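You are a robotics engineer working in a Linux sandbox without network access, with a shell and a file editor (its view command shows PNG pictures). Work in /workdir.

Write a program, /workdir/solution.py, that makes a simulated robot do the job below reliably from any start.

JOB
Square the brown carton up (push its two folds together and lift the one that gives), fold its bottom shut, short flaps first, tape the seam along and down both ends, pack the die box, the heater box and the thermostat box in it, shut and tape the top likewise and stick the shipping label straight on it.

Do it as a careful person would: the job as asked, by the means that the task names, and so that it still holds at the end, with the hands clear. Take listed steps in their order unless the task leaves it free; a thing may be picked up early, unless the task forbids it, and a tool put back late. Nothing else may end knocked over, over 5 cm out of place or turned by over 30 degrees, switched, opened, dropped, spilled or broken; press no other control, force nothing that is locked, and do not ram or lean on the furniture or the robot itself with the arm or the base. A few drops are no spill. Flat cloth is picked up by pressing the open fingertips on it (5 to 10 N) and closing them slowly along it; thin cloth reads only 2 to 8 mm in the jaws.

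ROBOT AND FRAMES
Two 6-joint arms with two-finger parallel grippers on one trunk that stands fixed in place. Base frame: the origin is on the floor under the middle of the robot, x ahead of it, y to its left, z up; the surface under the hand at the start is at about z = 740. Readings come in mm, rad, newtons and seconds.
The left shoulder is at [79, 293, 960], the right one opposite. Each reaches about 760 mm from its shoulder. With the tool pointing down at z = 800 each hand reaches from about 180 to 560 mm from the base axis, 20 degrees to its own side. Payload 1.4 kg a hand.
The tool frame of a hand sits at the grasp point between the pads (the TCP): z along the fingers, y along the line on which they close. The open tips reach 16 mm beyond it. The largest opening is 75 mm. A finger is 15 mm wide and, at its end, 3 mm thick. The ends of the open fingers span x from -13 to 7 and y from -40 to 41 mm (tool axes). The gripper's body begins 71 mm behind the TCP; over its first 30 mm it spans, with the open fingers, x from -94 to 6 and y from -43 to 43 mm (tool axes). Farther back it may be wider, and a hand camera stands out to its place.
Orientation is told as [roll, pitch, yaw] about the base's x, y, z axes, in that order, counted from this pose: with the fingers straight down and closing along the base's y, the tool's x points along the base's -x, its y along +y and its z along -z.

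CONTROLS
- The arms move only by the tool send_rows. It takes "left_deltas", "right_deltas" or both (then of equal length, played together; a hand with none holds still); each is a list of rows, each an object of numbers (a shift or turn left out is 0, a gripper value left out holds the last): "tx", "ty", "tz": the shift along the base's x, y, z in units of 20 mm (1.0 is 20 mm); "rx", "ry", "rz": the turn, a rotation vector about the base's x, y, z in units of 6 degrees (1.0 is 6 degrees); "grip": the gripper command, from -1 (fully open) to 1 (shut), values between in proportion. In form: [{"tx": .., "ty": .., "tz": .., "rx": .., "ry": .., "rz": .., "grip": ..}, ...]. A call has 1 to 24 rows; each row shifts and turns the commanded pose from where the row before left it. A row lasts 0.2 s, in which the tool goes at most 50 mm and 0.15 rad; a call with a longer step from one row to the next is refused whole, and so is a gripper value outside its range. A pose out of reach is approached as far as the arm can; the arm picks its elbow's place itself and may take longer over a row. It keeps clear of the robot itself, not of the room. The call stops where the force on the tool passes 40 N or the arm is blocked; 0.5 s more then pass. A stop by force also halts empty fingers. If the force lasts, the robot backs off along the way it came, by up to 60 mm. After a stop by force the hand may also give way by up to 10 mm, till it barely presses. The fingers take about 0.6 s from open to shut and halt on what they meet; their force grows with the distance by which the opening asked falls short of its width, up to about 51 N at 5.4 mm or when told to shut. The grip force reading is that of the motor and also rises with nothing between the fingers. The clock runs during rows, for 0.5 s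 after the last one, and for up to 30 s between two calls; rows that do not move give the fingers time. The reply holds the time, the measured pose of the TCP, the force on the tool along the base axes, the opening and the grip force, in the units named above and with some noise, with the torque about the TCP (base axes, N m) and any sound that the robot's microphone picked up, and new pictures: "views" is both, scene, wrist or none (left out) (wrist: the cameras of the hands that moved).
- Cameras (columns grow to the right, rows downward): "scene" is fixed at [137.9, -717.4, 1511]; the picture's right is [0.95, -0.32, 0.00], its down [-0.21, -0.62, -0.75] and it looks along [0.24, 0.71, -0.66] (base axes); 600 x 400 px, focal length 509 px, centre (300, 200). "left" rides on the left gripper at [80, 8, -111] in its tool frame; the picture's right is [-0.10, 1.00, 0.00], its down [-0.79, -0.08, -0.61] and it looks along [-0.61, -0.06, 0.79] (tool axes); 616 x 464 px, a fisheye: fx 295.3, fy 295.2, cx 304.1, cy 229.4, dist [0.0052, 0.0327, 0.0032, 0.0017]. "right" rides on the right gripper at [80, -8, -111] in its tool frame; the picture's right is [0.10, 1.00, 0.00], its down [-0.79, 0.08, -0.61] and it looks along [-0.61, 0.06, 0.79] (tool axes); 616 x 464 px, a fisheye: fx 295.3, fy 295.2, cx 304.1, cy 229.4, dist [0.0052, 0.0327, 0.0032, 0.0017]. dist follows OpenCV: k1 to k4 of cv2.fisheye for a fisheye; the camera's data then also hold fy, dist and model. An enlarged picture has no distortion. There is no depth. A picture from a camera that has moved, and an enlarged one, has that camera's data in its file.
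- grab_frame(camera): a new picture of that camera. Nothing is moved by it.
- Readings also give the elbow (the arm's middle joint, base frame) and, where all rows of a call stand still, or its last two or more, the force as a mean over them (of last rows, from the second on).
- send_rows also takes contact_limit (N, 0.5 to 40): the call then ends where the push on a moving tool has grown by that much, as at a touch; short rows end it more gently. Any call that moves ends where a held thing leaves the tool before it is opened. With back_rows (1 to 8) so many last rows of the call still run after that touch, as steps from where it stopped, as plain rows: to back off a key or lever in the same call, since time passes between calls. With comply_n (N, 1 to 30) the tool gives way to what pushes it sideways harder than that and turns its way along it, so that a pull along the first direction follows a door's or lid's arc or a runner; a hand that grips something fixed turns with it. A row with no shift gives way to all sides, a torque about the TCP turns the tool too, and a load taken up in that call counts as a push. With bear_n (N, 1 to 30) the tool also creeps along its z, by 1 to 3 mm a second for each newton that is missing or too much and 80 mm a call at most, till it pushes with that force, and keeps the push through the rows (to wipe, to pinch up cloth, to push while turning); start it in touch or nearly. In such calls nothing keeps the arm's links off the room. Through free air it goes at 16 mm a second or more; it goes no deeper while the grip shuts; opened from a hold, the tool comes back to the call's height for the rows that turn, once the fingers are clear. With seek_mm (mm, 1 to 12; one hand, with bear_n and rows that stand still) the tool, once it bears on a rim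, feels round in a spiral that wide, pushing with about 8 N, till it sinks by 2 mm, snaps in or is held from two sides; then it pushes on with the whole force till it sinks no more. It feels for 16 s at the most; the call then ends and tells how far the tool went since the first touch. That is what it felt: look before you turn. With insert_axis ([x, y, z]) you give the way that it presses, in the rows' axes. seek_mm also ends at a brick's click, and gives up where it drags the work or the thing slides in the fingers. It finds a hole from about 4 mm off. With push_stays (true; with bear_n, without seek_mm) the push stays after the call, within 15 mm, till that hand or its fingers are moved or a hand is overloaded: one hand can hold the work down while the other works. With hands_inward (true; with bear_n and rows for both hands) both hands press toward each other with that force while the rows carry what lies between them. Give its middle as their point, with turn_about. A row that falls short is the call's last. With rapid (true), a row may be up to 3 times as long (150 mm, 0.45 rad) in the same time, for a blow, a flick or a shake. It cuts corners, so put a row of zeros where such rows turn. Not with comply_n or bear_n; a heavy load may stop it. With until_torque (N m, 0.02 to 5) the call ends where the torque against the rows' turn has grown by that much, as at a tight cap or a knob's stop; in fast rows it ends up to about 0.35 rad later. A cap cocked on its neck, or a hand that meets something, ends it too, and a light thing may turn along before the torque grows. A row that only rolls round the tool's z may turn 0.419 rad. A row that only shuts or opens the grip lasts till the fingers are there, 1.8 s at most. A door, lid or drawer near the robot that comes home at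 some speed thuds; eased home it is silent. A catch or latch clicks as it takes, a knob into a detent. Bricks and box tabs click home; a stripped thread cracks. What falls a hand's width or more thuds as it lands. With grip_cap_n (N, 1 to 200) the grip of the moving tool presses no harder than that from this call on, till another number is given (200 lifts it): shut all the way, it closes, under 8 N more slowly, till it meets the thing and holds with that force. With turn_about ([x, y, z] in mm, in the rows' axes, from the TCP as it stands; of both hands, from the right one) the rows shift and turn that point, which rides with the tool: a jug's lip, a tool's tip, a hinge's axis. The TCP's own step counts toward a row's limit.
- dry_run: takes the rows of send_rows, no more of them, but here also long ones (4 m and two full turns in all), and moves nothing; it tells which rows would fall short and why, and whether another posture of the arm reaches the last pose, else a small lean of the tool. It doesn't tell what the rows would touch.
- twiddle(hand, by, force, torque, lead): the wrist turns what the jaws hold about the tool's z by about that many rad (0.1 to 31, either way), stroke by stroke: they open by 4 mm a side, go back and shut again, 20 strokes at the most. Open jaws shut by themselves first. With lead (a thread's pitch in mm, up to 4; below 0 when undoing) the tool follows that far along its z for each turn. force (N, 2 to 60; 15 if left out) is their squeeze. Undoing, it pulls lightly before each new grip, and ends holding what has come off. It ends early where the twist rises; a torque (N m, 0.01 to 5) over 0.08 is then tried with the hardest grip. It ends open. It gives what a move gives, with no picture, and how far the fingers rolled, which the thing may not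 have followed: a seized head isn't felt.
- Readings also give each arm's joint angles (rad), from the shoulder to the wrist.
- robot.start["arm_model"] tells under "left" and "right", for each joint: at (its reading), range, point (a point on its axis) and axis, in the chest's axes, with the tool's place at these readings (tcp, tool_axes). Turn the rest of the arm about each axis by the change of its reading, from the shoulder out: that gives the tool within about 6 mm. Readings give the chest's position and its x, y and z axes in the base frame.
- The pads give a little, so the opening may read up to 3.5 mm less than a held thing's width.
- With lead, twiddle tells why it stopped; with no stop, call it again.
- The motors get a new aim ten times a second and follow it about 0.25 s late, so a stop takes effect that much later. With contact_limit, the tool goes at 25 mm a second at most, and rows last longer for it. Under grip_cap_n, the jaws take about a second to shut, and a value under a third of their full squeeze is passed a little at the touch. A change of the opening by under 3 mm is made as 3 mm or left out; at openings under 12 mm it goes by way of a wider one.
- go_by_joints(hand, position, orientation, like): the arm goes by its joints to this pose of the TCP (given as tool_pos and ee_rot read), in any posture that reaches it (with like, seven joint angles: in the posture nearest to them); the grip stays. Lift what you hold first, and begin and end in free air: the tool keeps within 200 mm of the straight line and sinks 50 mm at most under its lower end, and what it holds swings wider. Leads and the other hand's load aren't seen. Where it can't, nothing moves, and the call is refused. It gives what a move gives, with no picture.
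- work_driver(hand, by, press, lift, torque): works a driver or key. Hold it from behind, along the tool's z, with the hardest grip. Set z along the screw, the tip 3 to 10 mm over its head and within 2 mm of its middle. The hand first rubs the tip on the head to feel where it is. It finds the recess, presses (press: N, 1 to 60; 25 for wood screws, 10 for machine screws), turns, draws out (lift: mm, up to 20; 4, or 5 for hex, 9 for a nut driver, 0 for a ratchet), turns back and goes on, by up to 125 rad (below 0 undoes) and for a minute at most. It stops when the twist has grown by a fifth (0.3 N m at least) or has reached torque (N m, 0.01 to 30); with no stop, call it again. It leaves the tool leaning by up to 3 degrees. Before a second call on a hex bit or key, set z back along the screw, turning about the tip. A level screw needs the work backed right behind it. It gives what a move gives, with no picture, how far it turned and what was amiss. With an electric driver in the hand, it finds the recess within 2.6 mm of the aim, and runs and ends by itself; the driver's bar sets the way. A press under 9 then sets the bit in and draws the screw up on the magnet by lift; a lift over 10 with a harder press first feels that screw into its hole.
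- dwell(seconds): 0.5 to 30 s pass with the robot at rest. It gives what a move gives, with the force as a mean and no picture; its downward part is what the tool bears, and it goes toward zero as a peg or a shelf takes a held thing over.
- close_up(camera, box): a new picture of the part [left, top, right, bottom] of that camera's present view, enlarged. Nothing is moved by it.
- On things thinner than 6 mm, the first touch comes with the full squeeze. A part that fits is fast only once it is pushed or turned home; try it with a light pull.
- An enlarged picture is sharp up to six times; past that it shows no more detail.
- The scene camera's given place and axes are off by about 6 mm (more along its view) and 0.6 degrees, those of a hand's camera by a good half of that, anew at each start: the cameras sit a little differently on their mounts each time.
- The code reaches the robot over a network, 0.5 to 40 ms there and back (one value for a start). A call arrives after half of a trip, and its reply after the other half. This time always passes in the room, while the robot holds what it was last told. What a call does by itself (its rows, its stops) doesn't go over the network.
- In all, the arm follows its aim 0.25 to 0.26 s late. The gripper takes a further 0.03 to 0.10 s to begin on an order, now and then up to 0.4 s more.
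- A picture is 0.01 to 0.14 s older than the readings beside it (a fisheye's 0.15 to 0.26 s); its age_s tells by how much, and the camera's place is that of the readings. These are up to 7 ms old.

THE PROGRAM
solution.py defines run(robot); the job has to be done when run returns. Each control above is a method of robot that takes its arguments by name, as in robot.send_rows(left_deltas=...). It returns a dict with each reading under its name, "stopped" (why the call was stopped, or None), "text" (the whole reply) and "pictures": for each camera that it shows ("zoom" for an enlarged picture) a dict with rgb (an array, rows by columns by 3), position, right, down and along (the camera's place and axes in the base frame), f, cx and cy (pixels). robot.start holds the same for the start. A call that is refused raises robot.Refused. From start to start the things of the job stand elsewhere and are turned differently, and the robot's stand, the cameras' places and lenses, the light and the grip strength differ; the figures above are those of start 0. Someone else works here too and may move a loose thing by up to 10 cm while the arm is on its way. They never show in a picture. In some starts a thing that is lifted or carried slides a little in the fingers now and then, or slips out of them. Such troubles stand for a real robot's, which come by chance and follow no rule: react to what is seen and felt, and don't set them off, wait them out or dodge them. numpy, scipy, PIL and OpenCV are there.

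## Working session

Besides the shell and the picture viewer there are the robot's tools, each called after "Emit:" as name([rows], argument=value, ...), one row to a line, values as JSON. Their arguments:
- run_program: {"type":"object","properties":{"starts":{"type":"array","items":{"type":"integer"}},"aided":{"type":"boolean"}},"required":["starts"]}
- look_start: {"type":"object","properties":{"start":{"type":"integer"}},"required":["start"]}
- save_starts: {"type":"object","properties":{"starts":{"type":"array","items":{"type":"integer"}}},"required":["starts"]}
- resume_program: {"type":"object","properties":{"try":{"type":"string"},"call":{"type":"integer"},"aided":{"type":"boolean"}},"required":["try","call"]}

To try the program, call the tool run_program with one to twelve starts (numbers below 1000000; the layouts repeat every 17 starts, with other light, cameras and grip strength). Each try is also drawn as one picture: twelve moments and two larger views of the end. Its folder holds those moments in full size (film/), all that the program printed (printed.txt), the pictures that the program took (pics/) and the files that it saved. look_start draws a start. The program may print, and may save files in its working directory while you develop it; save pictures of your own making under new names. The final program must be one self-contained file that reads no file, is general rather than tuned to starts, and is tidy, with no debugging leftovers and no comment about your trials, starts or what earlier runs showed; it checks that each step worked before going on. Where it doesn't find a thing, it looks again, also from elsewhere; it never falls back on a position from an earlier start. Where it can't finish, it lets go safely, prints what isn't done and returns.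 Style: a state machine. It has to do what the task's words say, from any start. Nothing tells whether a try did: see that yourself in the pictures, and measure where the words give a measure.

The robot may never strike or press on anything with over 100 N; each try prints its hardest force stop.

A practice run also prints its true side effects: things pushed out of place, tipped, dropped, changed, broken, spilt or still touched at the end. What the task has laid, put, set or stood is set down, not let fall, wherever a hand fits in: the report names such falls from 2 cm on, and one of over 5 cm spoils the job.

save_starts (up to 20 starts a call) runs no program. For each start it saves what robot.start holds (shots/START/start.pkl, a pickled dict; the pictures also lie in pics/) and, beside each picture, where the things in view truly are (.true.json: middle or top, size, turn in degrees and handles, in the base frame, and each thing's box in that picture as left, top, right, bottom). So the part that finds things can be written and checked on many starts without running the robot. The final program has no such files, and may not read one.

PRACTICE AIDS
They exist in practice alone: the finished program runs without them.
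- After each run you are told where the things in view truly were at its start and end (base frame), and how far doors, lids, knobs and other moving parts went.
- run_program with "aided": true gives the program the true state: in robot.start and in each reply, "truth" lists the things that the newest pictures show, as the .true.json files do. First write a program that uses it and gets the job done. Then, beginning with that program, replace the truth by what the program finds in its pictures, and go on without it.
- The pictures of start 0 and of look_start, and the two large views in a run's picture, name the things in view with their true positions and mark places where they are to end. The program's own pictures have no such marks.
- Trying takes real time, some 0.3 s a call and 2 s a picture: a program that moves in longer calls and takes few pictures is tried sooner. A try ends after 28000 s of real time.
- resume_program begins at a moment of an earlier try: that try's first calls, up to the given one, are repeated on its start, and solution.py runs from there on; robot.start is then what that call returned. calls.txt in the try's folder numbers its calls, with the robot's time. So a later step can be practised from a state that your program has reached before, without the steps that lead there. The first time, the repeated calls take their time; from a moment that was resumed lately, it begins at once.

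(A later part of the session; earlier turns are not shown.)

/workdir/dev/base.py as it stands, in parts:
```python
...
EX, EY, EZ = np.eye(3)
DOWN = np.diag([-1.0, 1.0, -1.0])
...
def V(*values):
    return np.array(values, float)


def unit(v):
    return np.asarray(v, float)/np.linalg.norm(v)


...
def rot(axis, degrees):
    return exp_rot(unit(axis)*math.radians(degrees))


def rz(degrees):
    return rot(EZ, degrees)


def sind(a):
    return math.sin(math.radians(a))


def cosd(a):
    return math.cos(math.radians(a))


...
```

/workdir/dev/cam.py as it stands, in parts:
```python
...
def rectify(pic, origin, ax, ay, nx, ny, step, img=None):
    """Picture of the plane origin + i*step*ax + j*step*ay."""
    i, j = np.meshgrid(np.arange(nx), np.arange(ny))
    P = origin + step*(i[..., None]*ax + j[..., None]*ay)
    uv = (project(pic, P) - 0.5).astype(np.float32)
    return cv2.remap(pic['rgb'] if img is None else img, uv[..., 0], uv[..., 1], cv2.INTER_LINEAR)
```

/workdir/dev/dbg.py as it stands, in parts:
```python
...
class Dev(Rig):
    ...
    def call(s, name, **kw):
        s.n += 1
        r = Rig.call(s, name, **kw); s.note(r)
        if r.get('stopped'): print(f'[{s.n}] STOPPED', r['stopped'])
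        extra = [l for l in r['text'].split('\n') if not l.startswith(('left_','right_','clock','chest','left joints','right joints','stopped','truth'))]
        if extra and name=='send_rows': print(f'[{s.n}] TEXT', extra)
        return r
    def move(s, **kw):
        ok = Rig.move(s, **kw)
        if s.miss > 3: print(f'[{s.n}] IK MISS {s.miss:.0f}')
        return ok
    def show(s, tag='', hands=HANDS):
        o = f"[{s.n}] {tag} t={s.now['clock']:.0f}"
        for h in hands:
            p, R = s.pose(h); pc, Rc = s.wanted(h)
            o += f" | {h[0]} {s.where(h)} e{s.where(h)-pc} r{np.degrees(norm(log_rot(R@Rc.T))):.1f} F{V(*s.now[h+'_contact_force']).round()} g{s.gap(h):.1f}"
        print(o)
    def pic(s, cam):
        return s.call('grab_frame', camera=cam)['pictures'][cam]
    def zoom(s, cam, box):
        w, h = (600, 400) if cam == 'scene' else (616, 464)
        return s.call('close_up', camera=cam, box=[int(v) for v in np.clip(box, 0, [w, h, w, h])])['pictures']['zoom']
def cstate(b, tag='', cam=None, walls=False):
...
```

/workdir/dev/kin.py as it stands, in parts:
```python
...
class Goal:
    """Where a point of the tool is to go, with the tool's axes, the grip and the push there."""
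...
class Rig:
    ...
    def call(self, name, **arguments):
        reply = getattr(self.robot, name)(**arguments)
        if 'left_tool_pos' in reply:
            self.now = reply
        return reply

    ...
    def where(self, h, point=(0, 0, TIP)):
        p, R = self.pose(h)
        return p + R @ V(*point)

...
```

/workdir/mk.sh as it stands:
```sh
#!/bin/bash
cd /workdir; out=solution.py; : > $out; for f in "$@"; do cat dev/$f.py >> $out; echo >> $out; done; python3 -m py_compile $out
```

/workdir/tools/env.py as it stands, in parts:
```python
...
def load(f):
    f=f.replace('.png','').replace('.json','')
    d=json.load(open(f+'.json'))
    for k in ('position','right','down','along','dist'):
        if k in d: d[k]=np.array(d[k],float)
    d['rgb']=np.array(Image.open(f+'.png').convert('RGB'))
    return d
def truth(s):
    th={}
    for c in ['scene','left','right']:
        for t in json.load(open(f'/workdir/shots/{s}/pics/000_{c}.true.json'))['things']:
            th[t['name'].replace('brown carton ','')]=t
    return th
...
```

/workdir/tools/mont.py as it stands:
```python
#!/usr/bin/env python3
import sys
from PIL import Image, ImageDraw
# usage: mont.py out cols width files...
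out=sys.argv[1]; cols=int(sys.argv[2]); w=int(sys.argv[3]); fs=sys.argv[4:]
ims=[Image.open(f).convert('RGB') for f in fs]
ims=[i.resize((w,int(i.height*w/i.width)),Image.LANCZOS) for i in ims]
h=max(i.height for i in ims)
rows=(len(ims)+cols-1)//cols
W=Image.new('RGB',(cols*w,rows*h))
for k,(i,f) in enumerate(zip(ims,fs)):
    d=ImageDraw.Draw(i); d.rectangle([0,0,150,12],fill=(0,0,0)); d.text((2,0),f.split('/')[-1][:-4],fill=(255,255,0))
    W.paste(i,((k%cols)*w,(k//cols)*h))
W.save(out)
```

Emit:
run_program(starts=[10], aided=true)

```text
start 10: the program ran to its end; ended at 56 s after 60 calls; force stops 0; side effects: none; picture: runs/010_start10/film.png
truly, at the start (base frame, mm): brown carton middle [368.0, -74.0, 742.0], turned -63.0 degrees; die box middle [282.0, 146.0, 760.0], turned -143.0 degrees; brown carton inside top [328.0, -94.0, 813.0], turned -63.0 degrees; heater box middle [409.0, 325.0, 758.0], turned 6.0 degrees; thermostat box middle [402.0, 158.0, 759.0], turned -73.0 degrees; shipping label middle [513.0, 164.0, 815.0], turned -62.0 degrees; brown carton left bottom flap middle [281.0, -85.0, 748.0], turned to 0.0 degrees (shut 90.0, open 0.0); brown carton front bottom flap middle [291.0, -114.0, 742.0], turned to 0.0 degrees (shut 90.0, open 0.0); brown carton left wall middle [354.0, -47.0, 748.0], turned to 2.0 degrees (shut 90.0, open 0.0); brown carton back bottom flap middle [356.0, -238.0, 751.0], turned to 0.0 degrees (shut 90.0, open 0.0); brown carton back wall middle [432.0, -198.0, 751.0], turned to 178.0 degrees (shut 90.0, open 0.0); brown carton left top flap middle [427.0, -9.0, 748.0], turned to 0.0 degrees (shut 90.0, open 0.0); brown carton front top flap middle [444.0, -34.0, 742.0], turned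 to 0.0 degrees (shut 90.0, open 0.0); brown carton back top flap middle [509.0, -158.0, 751.0], turned to 0.0 degrees (shut 90.0, open 0.0); label feeder middle [536.0, 176.0, 777.0], turned -62.0 degrees; red tape gun middle [476.0, -448.0, 769.0], turned 2.0 degrees
truly, at the end (base frame, mm): brown carton middle [293.0, 69.0, 742.0], turned -70.0 degrees; die box middle [264.0, 194.0, 760.0], turned -161.0 degrees; brown carton inside top [251.0, 54.0, 814.0], turned -70.0 degrees; heater box middle [409.0, 325.0, 758.0], turned 6.0 degrees; thermostat box middle [397.0, 227.0, 759.0], turned -105.0 degrees; shipping label middle [513.0, 164.0, 815.0], turned -62.0 degrees; brown carton left wall middle [282.0, 97.0, 748.0], turned to 2.0 degrees (shut 90.0, open 0.0); brown carton left top flap middle [360.0, 125.0, 748.0], turned to 0.1 degrees (shut 90.0, open 0.0); brown carton front top flap middle [374.0, 98.0, 742.0], turned to 0.2 degrees (shut 90.0, open 0.0); brown carton left bottom flap middle [205.0, 69.0, 748.0], turned to 0.1 degrees (shut 90.0, open 0.0); brown carton front bottom flap middle [211.0, 39.0, 742.0], turned to -0.0 degrees (shut 90.0, open 0.0); brown carton back wall middle [340.0, -63.0, 751.0], turned to 178.0 degrees (shut 90.0, open 0.0); brown carton back top flap middle [421.0, -33.0, 750.0], turned to 0.2 degrees (shut 90.0, open 0.0); brown carton back bottom flap middle [259.0, -92.0, 750.0], turned to 0.2 degrees (shut 90.0, open 0.0); brown carton right wall middle [351.0, -91.0, 744.0], turned to 2.0 degrees (shut 90.0, open 0.0); brown carton right top flap middle [428.0, -63.0, 744.0], turned to 0.2 degrees (shut 90.0, open 0.0)
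truly, parts that move: brown carton left bottom flap turns from 90 (shut) to 0 (open) degrees: 0 at the start, 0 to 0.1 on the way, 0.1 at the end; brown carton front bottom flap turns from 90 (shut) to 0 (open) degrees: 0 at the start, 0 to 0.1 on the way, -0 at the end; brown carton left wall turns from 90 (shut) to 0 (open) degrees: 2 at the start, 2 to 2 on the way, 2 at the end; brown carton back bottom flap turns from 90 (shut) to 0 (open) degrees: 0 at the start, 0 to 0.2 on the way, 0.2 at the end; brown carton back wall turns from 90 (shut) to 0 (open) degrees: 178 at the start, 178 to 178 on the way, 178 at the end; brown carton left top flap turns from 90 (shut) to 0 (open) degrees: 0 at the start, 0 to 0.1 on the way, 0.1 at the end; brown carton front top flap turns from 90 (shut) to 0 (open) degrees: 0 at the start, 0 to 0.5 on the way, 0.2 at the end; brown carton back top flap turns from 90 (shut) to 0 (open) degrees: 0 at the start, 0 to 0.2 on the way, 0.2 at the end
41] TEXT ['stops so far: 3']
[41] above t=38 | l [296.5  84.8 779.4] e[ 1.6 -0.8 -0.6] r0.4 F[ 1. -1. -1.] g0.0 | r [ 433.5 -256.4  779.2] e[ 0.   1.1 -0.8] r0.3 F[1. 0. 0.] g0.0
[42] TEXT ['stops so far: 3']
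[42] down t=39 | l [297.8  81.9 739. ] e[ 1.7 -0.9  4. ] r0.5 F[-0.  0. 10.] g0.0 | r [ 427.8 -249.8  739.3] e[-4.6  4.8  4.3] r1.3 F[ 1. -2. 10.] g0.0
[43] TEXT ['stops so far: 3']
[43] touch t=40 | l [302.3  74.9 743. ] e[1.8 3.2 2.9] r0.4 F[-3.  4.  0.] g0.0 | r [ 427.2 -238.2  740.5] e[-0.7  5.3 -0.2] r1.0 F[ 4. -4. -1.] g0.0
[44] TEXT ['stops so far: 3']
[44] push t=42 | l [304.   71.4 743. ] e[ 3.5 -0.3  3. ] r1.0 F[-7. 17.  2.] g0.0 | r [ 424.1 -234.6  741. ] e[-3.7  9.   0.3] r0.7 F[  8. -15.  -2.] g0.0
[45]  C[334.0, -17.0, 742.0] yaw-68.0 tilt0 kw=178 lw=2
[46] STOPPED stopped in row 5 (left hand): the arm was blocked (hand on something outside); the commanded pose is now the measured one
[46] TEXT ['stops so far: 4']
[46] push t=44 | l [303.   73.9 743.3] e[-0. -0. -0.] r0.0 F[-0.  2. -0.] g0.0 | r [ 424.1 -238.3  740.3] e[ 0.  0. -0.] r0.0 F[ 1. -2.  1.] g0.0
[47]  C[334.0, -17.0, 742.0] yaw-68.0 tilt0 kw=178 lw=2
[48] TEXT ['stops so far: 4']
trial 40 40
[50] TEXT ['stops so far: 4']
[51] TEXT ['stops so far: 4']
[52] TEXT ['stops so far: 4']
[53] TEXT ['stops so far: 4']
[53] above t=50 | l [292.9  88.4 781.7] e[ 2.  -1.3  1.7] r0.9 F[-0.  0.  1.] g0.0 | r [ 429.2 -250.3  781.1] e[-0.3  3.1  1.1] r0.7 F[-2.  1. -0.] g0.0
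[54] TEXT ['stops so far: 4']
[54] down t=51 | l [316.8  69.5 758.6] e[ 24.8 -17.4  23.6] r6.7 F[-1.  0. 10.] g0.0 | r [ 426.5 -241.8  742. ] e[-1.9  8.9  7. ] r1.5 F[ 0. -3.  4.] g0.0
[55] TEXT ['stops so far: 4']
[55] touch t=52 | l [309.4  67.2 768.2] e[12.9 -8.5  8.6] r3.2 F[ 1.  0. -2.] g0.0 | r [ 419.6 -222.   744.8] e[-4.3 17.6  1.3] r2.0 F[ 4. -1. -3.] g0.0
[56] TEXT ['stops so far: 4']
[56] push t=53 | l [345.1  33.9 806.4] e[ 48.6 -41.9  46.8] r14.2 F[ 1.  0. -2.] g0.0 | r [ 402.3 -178.3  768.6] e[-21.6  61.3  25.1] r11.8 F[ 2. -2. -2.] g0.0
[57]  C[309.0, 40.0, 749.0] yaw-67.0 tilt4 kw=178 lw=2 rw=2
[58] TEXT ['stops so far: 4']
[58] push t=55 | l [373.6  -4.7 873.7] e[ 77.  -80.4 114.1] r31.3 F[-1.  0. -2.] g0.0 | r [ 370.4 -127.2  809.5] e[-53.5 112.3  66. ] r27.6 F[ 3. -0.  0.] g0.0
[59]  C[291.0, 71.0, 765.0] yaw-71.0 tilt13 kw=178 lw=2
[60] TEXT ["left hand out of reach, approached as far as the arm can: row 6 (row 6: the arm would meet the robot's body; short by 10.0 mm and 0.0 rad)", 'stops so far: 4']
```

```bash
cd /workdir; grep -v "TEXT \['stops" runs/010_start10/printed.txt | head -32
```

```text
trial 0 0
[5] above t=5 | l [318.5  26.5 781.2] e[ 2.7 -1.9  1.2] r0.4 F[-0.  0. -1.] g0.0 | r [ 482.  -300.6  781.1] e[-1.7  0.6  1.1] r0.4 F[-3. -0.  0.] g0.0
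[6] down t=6 | l [313.4  30.9 740.1] e[-3.8  5.1  5.1] r1.3 F[ 0.  2. 10.] g0.0 | r [ 475.1 -299.   738.8] e[-7.3 -0.5  3.8] r1.3 F[-0. -0.  9.] g0.0
[7] touch t=7 | l [326.7   8.4 747. ] e[ 4.1 -6.7  5.9] r1.5 F[-2.  4.  1.] g0.0 | r [ 475.1 -295.   740. ] e[-1.8 -7.1 -0.3] r1.3 F[ 4. -3.  2.] g0.0
[8] push t=8 | l [329.4   5.  748.3] e[  6.8 -10.1   7.2] r2.3 F[-8. 15.  3.] g0.0 | r [ 471.6 -291.1  739.8] e[-5.3 -3.3 -0.5] r1.2 F[  9. -15.   1.] g0.0
[9]  C[370.0, -77.0, 742.0] yaw-63.0 tilt0 kw=178 lw=2
[10] STOPPED stopped in row 5 (left hand): the arm was blocked; the commanded pose is now the measured one
[10] push t=10 | l [352.2 -26.3 765.5] e[ 0. -0.  0.] r0.0 F[ 1. -0.  0.] g0.0 | r [ 460.2 -275.6  741.1] e[-0. -0. -0.] r0.0 F[1. 1. 0.] g0.0
[11]  C[359.0, -50.0, 742.0] yaw-64.0 tilt0 kw=178 lw=2
trial -15 -15
[17] above t=16 | l [292.6  82.8 777.6] e[-6.8  9.6 -2.4] r3.2 F[ 0.  0. -1.] g0.0 | r [ 457.8 -265.3  779.1] e[ 2.  -3.2 -0.9] r0.9 F[-2. -1.  1.] g0.0
[18] down t=18 | l [279.7  91.  737.7] e[-20.9  20.5   2.7] r5.8 F[ 1.  2. 13.] g0.0 | r [ 456.4 -261.8  739. ] e[ 1.9 -2.4  4. ] r0.8 F[ 0. -1.  7.] g0.0
[19] touch t=19 | l [296.5  64.2 740. ] e[-9.2  4.6  1.3] r3.2 F[-1.  3.  3.] g0.0 | r [ 446.9 -248.3  740.8] e[-2.5  0.2  0.3] r1.1 F[ 4. -0. -2.] g0.0
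[20] push t=20 | l [299.3  60.4 740.8] e[-6.5  0.8  2.1] r2.3 F[-5. 14. -0.] g0.0 | r [ 439.5 -246.3  741.1] e[-9.9  2.2  0.6] r2.2 F[  8. -12.  -2.] g0.0
[21]  C[343.0, -25.0, 742.0] yaw-66.0 tilt0 kw=178 lw=2
[22] STOPPED stopped in row 4 (left hand): the arm was blocked (hand on something outside); the commanded pose is now the measured one
[22] TEXT ['left hand out of reach, approached as far as the arm can: row 3 (row 3: the arm would meet the other arm; short by 8.0 mm and 0.035 rad)', 'stops so far: 2']
[22] push t=22 | l [297.2  63.3 741.3] e[-0.  0. -0.] r0.0 F[1. 0. 0.] g0.0 | r [ 435.  -251.4  741.6] e[ 0. -0. -0.] r0.0 F[-0.  0.  0.] g0.0
[23]  C[341.0, -25.0, 742.0] yaw-66.0 tilt0 kw=178 lw=2
trial 8 -8
[29] above t=27 | l [299.2  77.4 781.8] e[ 3.1 -2.4  1.8] r0.6 F[-3.  1.  1.] g0.0 | r [ 440.8 -260.   781.8] e[0.2 0.8 1.8] r0.4 F[-2. -0.  1.] g0.0
[30] down t=28 | l [299.5  74.7 740.9] e[ 2.3 -2.4  5.9] r0.7 F[-1.  4. 18.] g0.0 | r [ 433.2 -255.5  738.9] e[-6.3  2.5  3.9] r1.2 F[-0. -1.  4.] g0.0
[31] touch t=29 | l [300.4  71.  741.8] e[-1.5  4.9 -0.1] r1.7 F[-2.  7.  3.] g0.0 | r [ 429.1 -243.1  741.9] e[-5.7  3.8  1.5] r1.6 F[ 4. -3. -2.] g0.0
[32] push t=31 | l [303.2  68.2 742.8] e[1.3 2.1 0.9] r1.3 F[-8. 17.  5.] g0.0 | r [ 423.  -240.9  741.9] e[-11.7   6.    1.5] r2.3 F[  8. -15.  -1.] g0.0
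[33]  C[336.0, -18.0, 742.0] yaw-67.0 tilt0 kw=178 lw=2
[34] STOPPED stopped in row 5 (left hand): the arm was blocked (hand on something outside); the commanded pose is now the measured one
[34] push t=32 | l [304.2  68.4 744.8] e[ 0. -0.  0.] r0.0 F[ 0.  2. -1.] g0.0 | r [ 417.8 -249.5  742.8] e[ 0.  0. -0.] r0.0 F[ 1. -1.  0.] g0.0
[35]  C[336.0, -21.0, 744.0] yaw-69.0 tilt0 kw=178 lw=2
trial -8 8
[41] above t=38 | l [296.5  84.8 779.4] e[ 1.6 -0.8 -0.6] r0.4 F[ 1. -1. -1.] g0.0 | r [ 433.5 -256.4  779.2] e[ 0.   1.1 -0.8] r0.3 F[1. 0. 0.] g0.0
[42] down t=39 | l [297.8  81.9 739. ] e[ 1.7 -0.9  4. ] r0.5 F[-0.  0. 10.] g0.0 | r [ 427.8 -249.8  739.3] e[-4.6  4.8  4.3] r1.3 F[ 1. -2. 10.] g0.0
[43] touch t=40 | l [302.3  74.9 743. ] e[1.8 3.2 2.9] r0.4 F[-3.  4.  0.] g0.0 | r [ 427.2 -238.2  740.5] e[-0.7  5.3 -0.2] r1.0 F[ 4. -4. -1.] g0.0
```

```bash
cd /workdir; sed -i "s/'stopped','truth'))\]/'stopped','truth','stops so far'))]/" dev/dbg.py; cat > dev/e5.py <<'EOF'
def run(robot):
    b = Dev(robot)
    for hl,hr in ((4,9),(2.5,7),(5.5,11),(4,6),(1,9)):
        b.pic('scene')
        c = b.T['brown carton']; C = V(*c['centre']); C[2]=740; u = rz(c['yaw'])@EX; v = rz(c['yaw'])@EY
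        R0 = rz(c['yaw']+90)@DOWN
        RL = rot(v,-28)@R0; RR = rot(v,25)@R0
        L = C - 100*u; Rr = C + 240*u
        print('trial',hl,hr)
        b.move(left=Goal(L-12*u+30*EZ,RL,1), right=Goal(Rr+12*u+30*EZ,RR,1),settle=3)
        b.move(left=Goal(L-12*u-2*EZ), right=Goal(Rr+12*u-2*EZ),speed=80); b.show('down')
        zl=b.where('left')[2]-740; zr=b.where('right')[2]-740
        b.move(left=Goal(L-8*u+(zl+hl)*EZ), right=Goal(Rr+8*u+(zr+hr)*EZ),speed=40,settle=0.7); b.show('near')
        b.move(left=Goal(L+(zl+hl)*EZ,push=2*u), right=Goal(Rr+(zr+hr)*EZ,push=-2*u),speed=40); b.show('touch')
        for F in (8,16):
            b.move(left=[Goal(push=F*u*k/4) for k in (3,4)], right=[Goal(push=(-F*u+0.4*EZ)*k/4) for k in (3,4)],speed=50); b.show('push')
            cstate(b,cam='scene',walls=True)
            if b.T['left wall']['now']>5: return
        b.zoom('left',[265,150,335,220]); b.zoom('right',[265,150,335,220])
        b.move(right=Goal(Rr+(zr+hr+15)*EZ,push=-F*u),speed=40); b.show('lift'); cstate(b,cam='scene',walls=True)
        if b.T['left wall']['now']>5: return
        b.move(left=[Goal(),Goal(L-12*u+5*EZ),Goal(L-12*u+30*EZ)], right=[Goal(),Goal(Rr+12*u+15*EZ),Goal(Rr+12*u+30*EZ)],speed=80)
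EOF
./mk.sh base kin cam dbg e5
```

```text
(no output)
```

Emit:
run_program(starts=[2], aided=true)

```text
start 2: the program ran to its end; ended at 12 s after 19 calls; force stops 0; side effects: sc carton is still touched; sc carton back is still touched; sc carton left is still touched; picture: runs/011_start2/film.png
truly, at the start (base frame, mm): brown carton middle [430.0, -14.0, 742.0], turned -98.0 degrees; die box middle [592.0, 103.0, 760.0], turned -47.0 degrees; brown carton inside top [386.0, -8.0, 813.0], turned -98.0 degrees; heater box middle [343.0, 170.0, 758.0], turned -16.0 degrees; thermostat box middle [296.0, 374.0, 759.0], turned -28.0 degrees; shipping label middle [463.0, 330.0, 815.0], turned -116.0 degrees; red tape gun middle [392.0, -423.0, 769.0], turned 6.0 degrees; label feeder middle [486.0, 319.0, 777.0], turned -116.0 degrees; brown carton left bottom flap middle [353.0, 26.0, 748.0], turned to 0.0 degrees (shut 90.0, open 0.0); brown carton left wall middle [434.0, 16.0, 748.0], turned to 2.0 degrees (shut 90.0, open 0.0); brown carton front bottom flap middle [345.0, -3.0, 742.0], turned to 0.0 degrees (shut 90.0, open 0.0); brown carton right bottom flap middle [326.0, -172.0, 744.0], turned to -0.0 degrees (shut 90.0, open 0.0); brown carton right wall middle [408.0, -183.0, 744.0], turned to 2.0 degrees (shut 90.0, open 0.0); brown carton back bottom flap middle [327.0, -142.0, 751.0], turned to 0.0 degrees (shut 90.0, open 0.0); brown carton left top flap middle [516.0, 5.0, 748.0], turned to 0.0 degrees (shut 90.0, open 0.0); brown carton back wall middle [412.0, -153.0, 751.0], turned to 178.0 degrees (shut 90.0, open 0.0)
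truly, at the end (base frame, mm): brown carton middle [436.0, -14.0, 743.0], turned -99.0 degrees; die box middle [592.0, 103.0, 760.0], turned -47.0 degrees; brown carton inside top [392.0, -8.0, 815.0], turned -99.0 degrees; heater box middle [343.0, 170.0, 758.0], turned -16.0 degrees; thermostat box middle [296.0, 374.0, 759.0], turned -28.0 degrees; shipping label middle [463.0, 330.0, 815.0], turned -116.0 degrees; brown carton left wall middle [441.0, 17.0, 760.0], turned to 10.0 degrees (shut 90.0, open 0.0); brown carton right wall middle [409.0, -181.0, 753.0], turned to 10.0 degrees (shut 90.0, open 0.0); brown carton back wall middle [414.0, -150.0, 770.0], turned to 170.0 degrees (shut 90.0, open 0.0); brown carton left top flap middle [523.0, 4.0, 760.0], turned to 0.0 degrees (shut 90.0, open 0.0); brown carton right bottom flap middle [328.0, -168.0, 753.0], turned to -0.0 degrees (shut 90.0, open 0.0); brown carton left bottom flap middle [360.0, 30.0, 760.0], turned to 0.0 degrees (shut 90.0, open 0.0); brown carton back bottom flap middle [329.0, -136.0, 769.0], turned to 0.0 degrees (shut 90.0, open 0.0); brown carton front top flap middle [522.0, -28.0, 743.0], turned to -0.0 degrees (shut 90.0, open 0.0); brown carton front bottom flap middle [351.0, 0.0, 743.0], turned to 0.0 degrees (shut 90.0, open 0.0); brown carton back top flap middle [499.0, -164.0, 770.0], turned to 0.0 degrees (shut 90.0, open 0.0)
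truly, parts that move: brown carton left bottom flap turns from 90 (shut) to 0 (open) degrees: 0 at the start, 0 to 0 on the way, 0 at the end; brown carton left wall turns from 90 (shut) to 0 (open) degrees: 2 at the start, 2 to 10 on the way, 10 at the end; brown carton front bottom flap turns from 90 (shut) to 0 (open) degrees: 0 at the start, 0 to 0 on the way, 0 at the end; brown carton right bottom flap turns from 90 (shut) to 0 (open) degrees: -0 at the start, -0 to -0 on the way, -0 at the end; brown carton right wall turns from 90 (shut) to 0 (open) degrees: 2 at the start, 2 to 10 on the way, 10 at the end; brown carton back bottom flap turns from 90 (shut) to 0 (open) degrees: 0 at the start, 0 to 0 on the way, 0 at the end; brown carton left top flap turns from 90 (shut) to 0 (open) degrees: 0 at the start, 0 to 0 on the way, 0 at the end; brown carton back wall turns from 90 (shut) to 0 (open) degrees: 178 at the start, 170 to 178 on the way, 170 at the end
trial 4 9
[6] down t=5 | l [444.8  97.  744.3] e[-0.8  0.1  6.3] r0.3 F[1. 2. 8.] g0.0 | r [ 386.8 -262.6  740.2] e[-8.1  1.   2.2] r1.2 F[ 0. -2.  8.] g0.0
[10] near t=8 | l [444.3  92.1 747.4] e[-0.7 -0.8 -0.9] r0.3 F[ 2. -0. -1.] g0.0 | r [ 392.7 -259.6  748.3] e[-2.8  0.  -0.9] r0.3 F[-2.  0. -1.] g0.0
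[11] touch t=9 | l [449.8  81.8 751.9] e[ 5.8 -3.2  3.6] r1.2 F[-0.  2. -0.] g0.0 | r [ 395.3 -248.9  748.5] e[-1.3  2.7 -0.7] r0.4 F[ 0. -3. -2.] g0.0
[12] push t=10 | l [451.6  78.9 752.6] e[ 7.7 -6.1  4.4] r1.6 F[ 3.  7. -2.] g0.0 | r [ 396.1 -247.7  749.2] e[-0.5  3.9 -0. ] r0.6 F[-1. -8. -2.] g0.0
[13]  C[435.0, -13.0, 744.0] yaw-98.0 tilt1 kw=178 lw=2 rw=2
[14] push t=11 | l [452.1  75.8 753.6] e[ 8.2 -9.2  5.3] r2.0 F[ 4. 15. -0.] g0.0 | r [ 396.3 -245.7  749.7] e[-0.3  5.9  0.5] r1.0 F[ -4. -15.  -1.] g0.0
[15]  C[436.0, -13.0, 743.0] yaw-98.0 tilt1 kw=178 lw=2 rw=2
[18] lift t=12 | l [453.4  75.4 753.6] e[ 9.5 -9.6  5.3] r2.3 F[ 5. 13. -2.] g0.0 | r [ 393.8 -244.3  767.3] e[-2.8  7.4  3.1] r1.4 F[ -4. -13.  -1.] g0.0
[19]  C[436.0, -14.0, 743.0] yaw-99.0 tilt1 kw=170 lw=10 rw=10
```

```bash
cd /workdir; python3 tools/mont.py pics/m.png 2 500 runs/011_start2/pics/*zoom.png; cat > dev/e6.py <<'EOF'
def run(robot):
    b = Dev(robot)
    b.pic('scene')
    c = b.T['brown carton']; C = V(*c['centre']); C[2]=740; u = rz(c['yaw'])@EX; v = rz(c['yaw'])@EY
    R0 = rz(c['yaw']+90)@DOWN
    RL = rot(v,-28)@R0; RR = rot(v,25)@R0
    L = C - 100*u; Rr = C + 240*u; hl=4; hr=9
    b.move(left=Goal(L-12*u+30*EZ,RL,1), right=Goal(Rr+12*u+30*EZ,RR,1),settle=3)
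    b.move(left=Goal(L-12*u-2*EZ), right=Goal(Rr+12*u-2*EZ),speed=80); b.show('down')
    zl=b.where('left')[2]-740; zr=b.where('right')[2]-740
    b.move(left=Goal(L-8*u+(zl+hl)*EZ), right=Goal(Rr+8*u+(zr+hr)*EZ),speed=40,settle=0.7); b.show('near')
    b.move(left=Goal(L+(zl+hl)*EZ,push=2*u), right=Goal(Rr+(zr+hr)*EZ,push=-2*u),speed=40); b.show('touch')
    F=16
    b.move(left=[Goal(push=F*u*k/4) for k in (2,3,4)], right=[Goal(push=(-F*u+0.4*EZ)*k/4) for k in (2,3,4)],speed=50); b.show('push')
    H = C+100*u+(zr+4)*EZ
    for a,F in ((8,16),(15,8),(25,4),(40,3),(55,2),(70,2),(85,2),(100,2),(115,2)):
        P = H+140*(cosd(a)*u+sind(a)*EZ); d=unit(P-L)
        b.move(left=Goal(R=rot(v,-max(28,a-45))@R0,push=F*d), right=Goal(P,rot(v,25+max(0,a-40)*0.3)@R0,push=-F*d),speed=60); b.show(f'a{a}')
        cstate(b,cam='scene',walls=True)
    for a in (100,85,70,55,40):
        P = H+140*(cosd(a)*u+sind(a)*EZ)
        b.move(right=Goal(P),speed=60); b.show(f'a{a}',['right'])
        cstate(b,cam='scene',walls=True)
EOF
./mk.sh base kin cam dbg e6
```

```text
(no output)
```

View /workdir/pics/m.png

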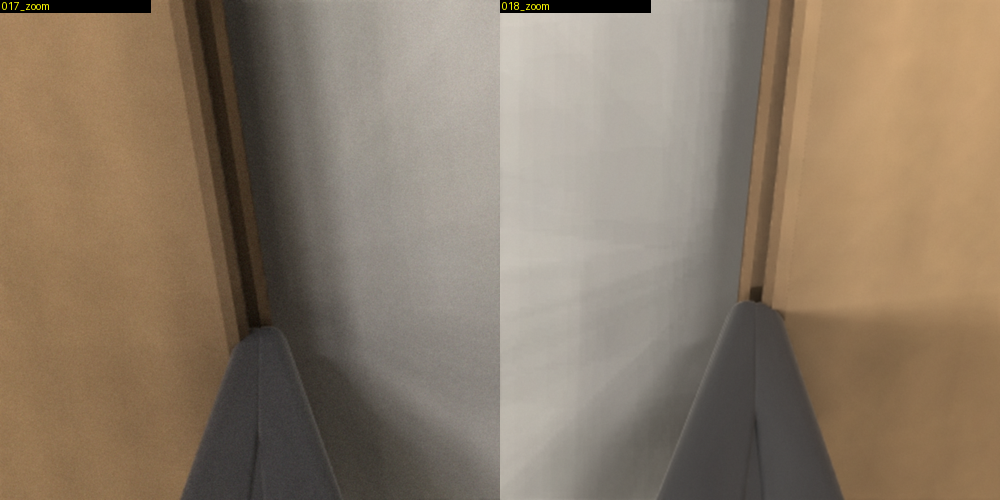

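Emit:
run_program(starts=[2], aided=true)

```text
start 2: the program ran to its end; ended at 26 s after 40 calls; force stops 0; side effects: sc carton back is still touched; sc label feed is still touched; sc carton is still touched; picture: runs/012_start2/film.png
truly, at the start (base frame, mm): brown carton middle [430.0, -14.0, 742.0], turned -98.0 degrees; die box middle [592.0, 103.0, 760.0], turned -47.0 degrees; brown carton inside top [386.0, -8.0, 813.0], turned -98.0 degrees; heater box middle [343.0, 170.0, 758.0], turned -16.0 degrees; thermostat box middle [296.0, 374.0, 759.0], turned -28.0 degrees; shipping label middle [463.0, 330.0, 815.0], turned -116.0 degrees; red tape gun middle [392.0, -423.0, 769.0], turned 6.0 degrees; label feeder middle [486.0, 319.0, 777.0], turned -116.0 degrees; brown carton left bottom flap middle [353.0, 26.0, 748.0], turned to 0.0 degrees (shut 90.0, open 0.0); brown carton left wall middle [434.0, 16.0, 748.0], turned to 2.0 degrees (shut 90.0, open 0.0); brown carton front bottom flap middle [345.0, -3.0, 742.0], turned to 0.0 degrees (shut 90.0, open 0.0); brown carton right bottom flap middle [326.0, -172.0, 744.0], turned to -0.0 degrees (shut 90.0, open 0.0); brown carton right wall middle [408.0, -183.0, 744.0], turned to 2.0 degrees (shut 90.0, open 0.0); brown carton back bottom flap middle [327.0, -142.0, 751.0], turned to 0.0 degrees (shut 90.0, open 0.0); brown carton left top flap middle [516.0, 5.0, 748.0], turned to 0.0 degrees (shut 90.0, open 0.0); brown carton back wall middle [412.0, -153.0, 751.0], turned to 178.0 degrees (shut 90.0, open 0.0)
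truly, at the end (base frame, mm): brown carton middle [441.0, -20.0, 760.0], turned -102.0 degrees; die box middle [607.0, 98.0, 760.0], turned -47.0 degrees; brown carton inside top [395.0, -23.0, 831.0], turned -102.0 degrees; heater box middle [343.0, 170.0, 758.0], turned -16.0 degrees; thermostat box middle [296.0, 374.0, 759.0], turned -28.0 degrees; shipping label middle [463.0, 330.0, 815.0], turned -116.0 degrees; brown carton left wall middle [451.0, 26.0, 829.0], turned to 52.5 degrees (shut 90.0, open 0.0); brown carton right wall middle [409.0, -168.0, 789.0], turned to 52.5 degrees (shut 90.0, open 0.0); brown carton back wall middle [419.0, -122.0, 857.0], turned to 127.5 degrees (shut 90.0, open 0.0); brown carton left bottom flap middle [370.0, 44.0, 829.0], turned to 0.0 degrees (shut 90.0, open 0.0); brown carton left top flap middle [532.0, 9.0, 829.0], turned to 0.0 degrees (shut 90.0, open 0.0); brown carton right bottom flap middle [328.0, -151.0, 789.0], turned to -0.0 degrees (shut 90.0, open 0.0); brown carton right top flap middle [490.0, -186.0, 789.0], turned to -0.0 degrees (shut 90.0, open 0.0); brown carton back bottom flap middle [335.0, -104.0, 857.0], turned to 0.0 degrees (shut 90.0, open 0.0); brown carton front bottom flap middle [357.0, -2.0, 760.0], turned to 0.4 degrees (shut 90.0, open 0.0); brown carton back top flap middle [503.0, -140.0, 857.0], turned to 0.0 degrees (shut 90.0, open 0.0)
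truly, parts that move: brown carton left bottom flap turns from 90 (shut) to 0 (open) degrees: 0 at the start, 0 to 0 on the way, 0 at the end; brown carton left wall turns from 90 (shut) to 0 (open) degrees: 2 at the start, 2 to 125.7 on the way, 52.5 at the end; brown carton front bottom flap turns from 90 (shut) to 0 (open) degrees: 0 at the start, 0 to 0.4 on the way, 0.4 at the end; brown carton right bottom flap turns from 90 (shut) to 0 (open) degrees: -0 at the start, -0 to -0 on the way, -0 at the end; brown carton right wall turns from 90 (shut) to 0 (open) degrees: 2 at the start, 2 to 125.7 on the way, 52.5 at the end; brown carton back bottom flap turns from 90 (shut) to 0 (open) degrees: 0 at the start, 0 to 0 on the way, 0 at the end; brown carton left top flap turns from 90 (shut) to 0 (open) degrees: 0 at the start, 0 to 0 on the way, 0 at the end; brown carton back wall turns from 90 (shut) to 0 (open) degrees: 178 at the start, 54.3 to 178 on the way, 127.5 at the end
242.8  801.7] e[-1.1 -4.1 -1.7] r0.9 F[-0. -5. -1.] g0.0
[18]  C[435.0, -13.0, 753.0] yaw-99.0 tilt6 kw=172 lw=8 rw=8
[19] a40 t=14 | l [445.3  84.8 747. ] e[ 1.4 -0.2 -1.2] r1.1 F[ 1.  5. -1.] g0.0 | r [ 397.6 -232.8  830.4] e[ -3.5 -13.5  -3.8] r2.6 F[-1. -6. -1.] g0.0
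[20]  C[436.0, -8.0, 761.0] yaw-99.0 tilt11 kw=172 lw=8 rw=8
[21] a55 t=16 | l [445.7  86.4 746.8] e[ 1.8  1.3 -1.5] r1.3 F[-0.  5.  1.] g0.0 | r [ 399.1 -224.3  851.7] e[ -5.8 -31.7  -7.2] r6.7 F[ -2. -10.   1.] g0.0
[22]  C[437.0, -6.0, 768.0] yaw-99.0 tilt15 kw=172 lw=8 rw=8
[23] a70 t=17 | l [446.1  87.3 746.8] e[ 2.2  2.3 -1.5] r1.5 F[-0.  2. -2.] g0.0 | r [ 407.4 -165.3  872.9] e[-2.  -4.9 -2.9] r1.6 F[-1. -2. -0.] g0.0
[24]  C[435.0, -9.0, 743.0] yaw-99.0 tilt0 kw=115 lw=65 rw=65
[25] a85 t=18 | l [446.4  88.8 748.6] e[2.5 3.7 0.3] r1.1 F[ 0.  1. -0.] g0.0 | r [ 413.9 -126.1  884.6] e[-0.5 -1.   1. ] r0.5 F[-2. -3.  1.] g0.0
[26]  C[437.0, -9.0, 745.0] yaw-99.0 tilt1 kw=97 lw=83 rw=83
[27] a100 t=19 | l [448.1  82.6 761.3] e[ 4.2 -2.5 13. ] r1.7 F[-4.  2.  4.] g0.0 | r [417.6 -88.7 881.5] e[-1.8  0.2 -0.5] r0.7 F[-0. -2.  2.] g0.0
[28]  C[436.0, -17.0, 750.0] yaw-101.0 tilt5 kw=74 lw=106 rw=106
[29] TEXT ['the left wrist leant on something, up to 10 N']
[29] a115 t=20 | l [457.2  79.2 774.5] e[13.3 -5.9 26.2] r3.9 F[-4.  1.  6.] g0.0 | r [420.8 -55.4 869.6] e[-3.6 -1.  -1.5] r0.6 F[-1. -2.  2.] g0.0
[30]  C[439.0, -21.0, 758.0] yaw-104.0 tilt9 kw=54 lw=126 rw=126
[31] TEXT ['the left wrist leant on something, up to 9 N']
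[31] a100 t=22 | r [419.1 -89.5 883.3] e[-0.3 -0.6  1.2] r0.1 F[ 4. -1. -0.] g0.0
[32]  C[441.0, -21.0, 758.0] yaw-103.0 tilt9 kw=69 lw=111 rw=111
[33] TEXT ['the left wrist leant on something, up to 10 N']
[33] a85 t=23 | r [ 414.3 -123.8  886.7] e[-0.1  1.3  3. ] r0.6 F[ 2. -0. -0.] g0.0
[34]  C[441.0, -21.0, 759.0] yaw-103.0 tilt10 kw=83 lw=97 rw=97
[35] TEXT ['the left wrist leant on something, up to 10 N']
[35] a70 t=24 | r [ 407.7 -159.5  879.6] e[-1.7  1.   3.9] r1.0 F[-0. -1.  1.] g0.0
[36]  C[441.0, -21.0, 759.0] yaw-103.0 tilt10 kw=98 lw=82 rw=82
[37] TEXT ['the left wrist leant on something, up to 10 N']
[37] a55 t=25 | r [ 401.6 -191.1  864.7] e[-3.3  1.4  5.8] r1.7 F[-1. -0.  3.] g0.0
[38]  C[441.0, -21.0, 759.0] yaw-103.0 tilt10 kw=112 lw=68 rw=68
[39] TEXT ['the left wrist leant on something, up to 9 N']
[39] a40 t=26 | r [ 396.9 -217.2  840.1] e[-4.3  2.   5.9] r2.0 F[ 0. -0.  2.] g0.0
[40]  C[441.0, -20.0, 760.0] yaw-102.0 tilt11 kw=128 lw=52 rw=52
```

```bash
cd /workdir; head -10 runs/012_start2/printed.txt; cat > dev/e7.py <<'EOF'
def run(robot):
    b = Dev(robot)
    b.show(); cstate(b,cam='scene',walls=True)
    c = b.T['brown carton']; C = V(*c['centre']); C[2]=740; u = rz(c['yaw'])@EX; v = rz(c['yaw'])@EY
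    p=b.where('right')
    b.move(right=Goal(p+40*u+40*EZ),speed=200); cstate(b,cam='scene',walls=True)
    b.move(right=Goal(p+140*u+40*EZ),speed=200); cstate(b,cam='scene',walls=True)
    b.call('dwell',seconds=3); cstate(b,cam='scene',walls=True)
    b.call('dwell',seconds=10); cstate(b,cam='scene',walls=True)
EOF
./mk.sh base kin cam dbg e7
```

```text
[6] down t=5 | l [445.9  97.6 744.3] e[0.3 0.7 6.3] r0.4 F[1. 2. 9.] g0.0 | r [ 389.5 -263.8  740.2] e[-5.4 -0.3  2.2] r1.0 F[ 0. -1.  8.] g0.0
[10] near t=8 | l [444.1  92.4 747.2] e[-0.9 -0.6 -1.1] r0.3 F[ 2. -2. -2.] g0.0 | r [ 395.6 -260.3  748.5] e[ 0.1 -0.7 -0.7] r0.2 F[ 2. -1. -1.] g0.0
[11] touch t=9 | l [441.2  83.  747.2] e[-2.7 -2.1 -1.1] r0.5 F[-1.  2. -2.] g0.0 | r [ 395.8 -249.4  748.8] e[-0.8  2.3 -0.4] r0.3 F[ 2. -2. -1.] g0.0
[12] push t=10 | l [441.6  77.5 749.4] e[-2.4 -7.5  1.1] r0.7 F[ 1. 14. -0.] g0.0 | r [ 396.  -245.9  749.8] e[-0.6  5.7  0.6] r0.8 F[ -1. -14.  -2.] g0.0
[13] a8 t=11 | l [442.   77.2 749.8] e[-1.9 -7.8  1.5] r0.8 F[ 2. 14.  0.] g0.0 | r [ 394.  -244.4  763.1] e[-2.8  5.9 -0.6] r0.9 F[ -2. -13.  -1.] g0.0
[14]  C[433.0, -13.0, 742.0] yaw-99.0 tilt0 kw=172 lw=8 rw=8
[15] a15 t=12 | l [442.8  79.6 749.2] e[-1.1 -5.5  1. ] r0.5 F[-0.  8. -1.] g0.0 | r [ 395.2 -244.9  780.2] e[-2.1  2.  -0.2] r0.4 F[-1. -8. -1.] g0.0
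[16]  C[434.0, -14.0, 746.0] yaw-99.0 tilt2 kw=171 lw=9 rw=9
[17] a25 t=13 | l [443.5  81.4 748.6] e[-0.4 -3.6  0.3] r0.2 F[ 1.  4. -1.] g0.0 | r [ 397.3 -242.8  801.7] e[-1.1 -4.1 -1.7] r0.9 F[-0. -5. -1.] g0.0
[18]  C[435.0, -13.0, 753.0] yaw-99.0 tilt6 kw=172 lw=8 rw=8
```

Emit:
resume_program(try="012_start2", call=30, aided=true)

```text
start 2: the program ran to its end; ended at 37 s after 9 calls; force stops 0; side effects: sc label feed is still touched; sc carton is still touched; picture: runs/013_start2/film.png
truly, at the start (base frame, mm): brown carton middle [430.0, -14.0, 742.0], turned -98.0 degrees; die box middle [592.0, 103.0, 760.0], turned -47.0 degrees; brown carton inside top [386.0, -8.0, 813.0], turned -98.0 degrees; heater box middle [343.0, 170.0, 758.0], turned -16.0 degrees; thermostat box middle [296.0, 374.0, 759.0], turned -28.0 degrees; shipping label middle [463.0, 330.0, 815.0], turned -116.0 degrees; red tape gun middle [392.0, -423.0, 769.0], turned 6.0 degrees; label feeder middle [486.0, 319.0, 777.0], turned -116.0 degrees; brown carton left bottom flap middle [353.0, 26.0, 748.0], turned to 0.0 degrees (shut 90.0, open 0.0); brown carton left wall middle [434.0, 16.0, 748.0], turned to 2.0 degrees (shut 90.0, open 0.0); brown carton front bottom flap middle [345.0, -3.0, 742.0], turned to 0.0 degrees (shut 90.0, open 0.0); brown carton right bottom flap middle [326.0, -172.0, 744.0], turned to -0.0 degrees (shut 90.0, open 0.0); brown carton right wall middle [408.0, -183.0, 744.0], turned to 2.0 degrees (shut 90.0, open 0.0); brown carton back bottom flap middle [327.0, -142.0, 751.0], turned to 0.0 degrees (shut 90.0, open 0.0); brown carton left top flap middle [516.0, 5.0, 748.0], turned to 0.0 degrees (shut 90.0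, open 0.0); brown carton back wall middle [412.0, -153.0, 751.0], turned to 178.0 degrees (shut 90.0, open 0.0)
truly, at the end (base frame, mm): brown carton middle [439.0, -21.0, 760.0], turned -104.0 degrees; die box middle [607.0, 98.0, 760.0], turned -47.0 degrees; brown carton inside top [392.0, -23.0, 830.0], turned -104.0 degrees; heater box middle [343.0, 170.0, 758.0], turned -16.0 degrees; thermostat box middle [296.0, 374.0, 759.0], turned -28.0 degrees; shipping label middle [463.0, 330.0, 815.0], turned -116.0 degrees; brown carton left wall middle [452.0, 32.0, 835.0], turned to 60.4 degrees (shut 90.0, open 0.0); brown carton back wall middle [417.0, -109.0, 871.0], turned to 119.6 degrees (shut 90.0, open 0.0); brown carton left bottom flap middle [372.0, 52.0, 835.0], turned to 0.0 degrees (shut 90.0, open 0.0); brown carton left top flap middle [532.0, 12.0, 835.0], turned to 0.0 degrees (shut 90.0, open 0.0); brown carton right wall middle [404.0, -162.0, 796.0], turned to 60.4 degrees (shut 90.0, open 0.0); brown carton back bottom flap middle [333.0, -88.0, 871.0], turned to 0.0 degrees (shut 90.0, open 0.0); brown carton right bottom flap middle [324.0, -142.0, 796.0], turned to -0.0 degrees (shut 90.0, open 0.0); brown carton front bottom flap middle [355.0, 0.0, 760.0], turned to 0.2 degrees (shut 90.0, open 0.0); brown carton back top flap middle [501.0, -130.0, 871.0], turned to 0.0 degrees (shut 90.0, open 0.0); brown carton front top flap middle [522.0, -42.0, 760.0], turned to -0.0 degrees (shut 90.0, open 0.0)
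truly, parts that move: brown carton left bottom flap turns from 90 (shut) to 0 (open) degrees: 0 at the start, 0 to 0 on the way, 0 at the end; brown carton left wall turns from 90 (shut) to 0 (open) degrees: 2 at the start, 2 to 125.8 on the way, 60.4 at the end; brown carton front bottom flap turns from 90 (shut) to 0 (open) degrees: 0 at the start, 0 to 0.2 on the way, 0.2 at the end; brown carton right bottom flap turns from 90 (shut) to 0 (open) degrees: -0 at the start, -0 to -0 on the way, -0 at the end; brown carton right wall turns from 90 (shut) to 0 (open) degrees: 2 at the start, 2 to 125.8 on the way, 60.4 at the end; brown carton back bottom flap turns from 90 (shut) to 0 (open) degrees: 0 at the start, 0 to 0 on the way, 0 at the end; brown carton left top flap turns from 90 (shut) to 0 (open) degrees: 0 at the start, 0 to 0 on the way, 0 at the end; brown carton back wall turns from 90 (shut) to 0 (open) degrees: 178 at the start, 54.2 to 178 on the way, 119.6 at the end
[0]  t=20 | l [456.9  79.3 774.9] e[ 0. -0. -0.] r0.0 F[-3.  1.  2.] g0.0 | r [421.1 -55.4 869.6] e[0. 0. 0.] r0.0 F[ 0. -1.  1.] g0.0
[1]  C[439.0, -21.0, 758.0] yaw-104.0 tilt9 kw=54 lw=126 rw=126
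[2] TEXT ['the left wrist leant on something, up to 10 N']
[3]  C[439.0, -21.0, 759.0] yaw-104.0 tilt10 kw=89 lw=91 rw=91
[4] TEXT ['the left wrist leant on something, up to 11 N']
[5]  C[439.0, -21.0, 760.0] yaw-104.0 tilt10 kw=120 lw=60 rw=60
[7]  C[439.0, -21.0, 760.0] yaw-104.0 tilt10 kw=120 lw=60 rw=60
[9]  C[439.0, -21.0, 760.0] yaw-104.0 tilt10 kw=120 lw=60 rw=60
```

```bash
cd /workdir
python3 - <<'EOF'
exec(open('/workdir/tools/env.py').read())
ims=[]
for s in range(17):
    p=load(f'shots/{s}/pics/000_scene')
    im=rectify(p,V(900,500,740),-EY,-EX,440,320,2.5)
    im=Image.fromarray(im); d=ImageDraw.Draw(im,'RGBA')
    for x in range(200,900,100): d.line([(0,(900-x)/2.5),(440,(900-x)/2.5)],fill=(0,255,255,90)); d.text((0,(900-x)/2.5),str(x),fill=(255,255,0))
    for y in range(-500,500,100): d.line([((500-y)/2.5,0),((500-y)/2.5,320)],fill=(0,255,255,90)); d.text(((500-y)/2.5,0),str(y),fill=(255,255,0))
    d.text((400,305),f'#{s}',fill=(255,0,0))
    ims.append(np.array(im))
ims+= [ims[0]*0]*3
Image.fromarray(np.vstack([np.hstack(ims[i:i+4]) for i in range(0,20,4)])).save('pics/m.png')
EOF
```

```text
(no output)
```

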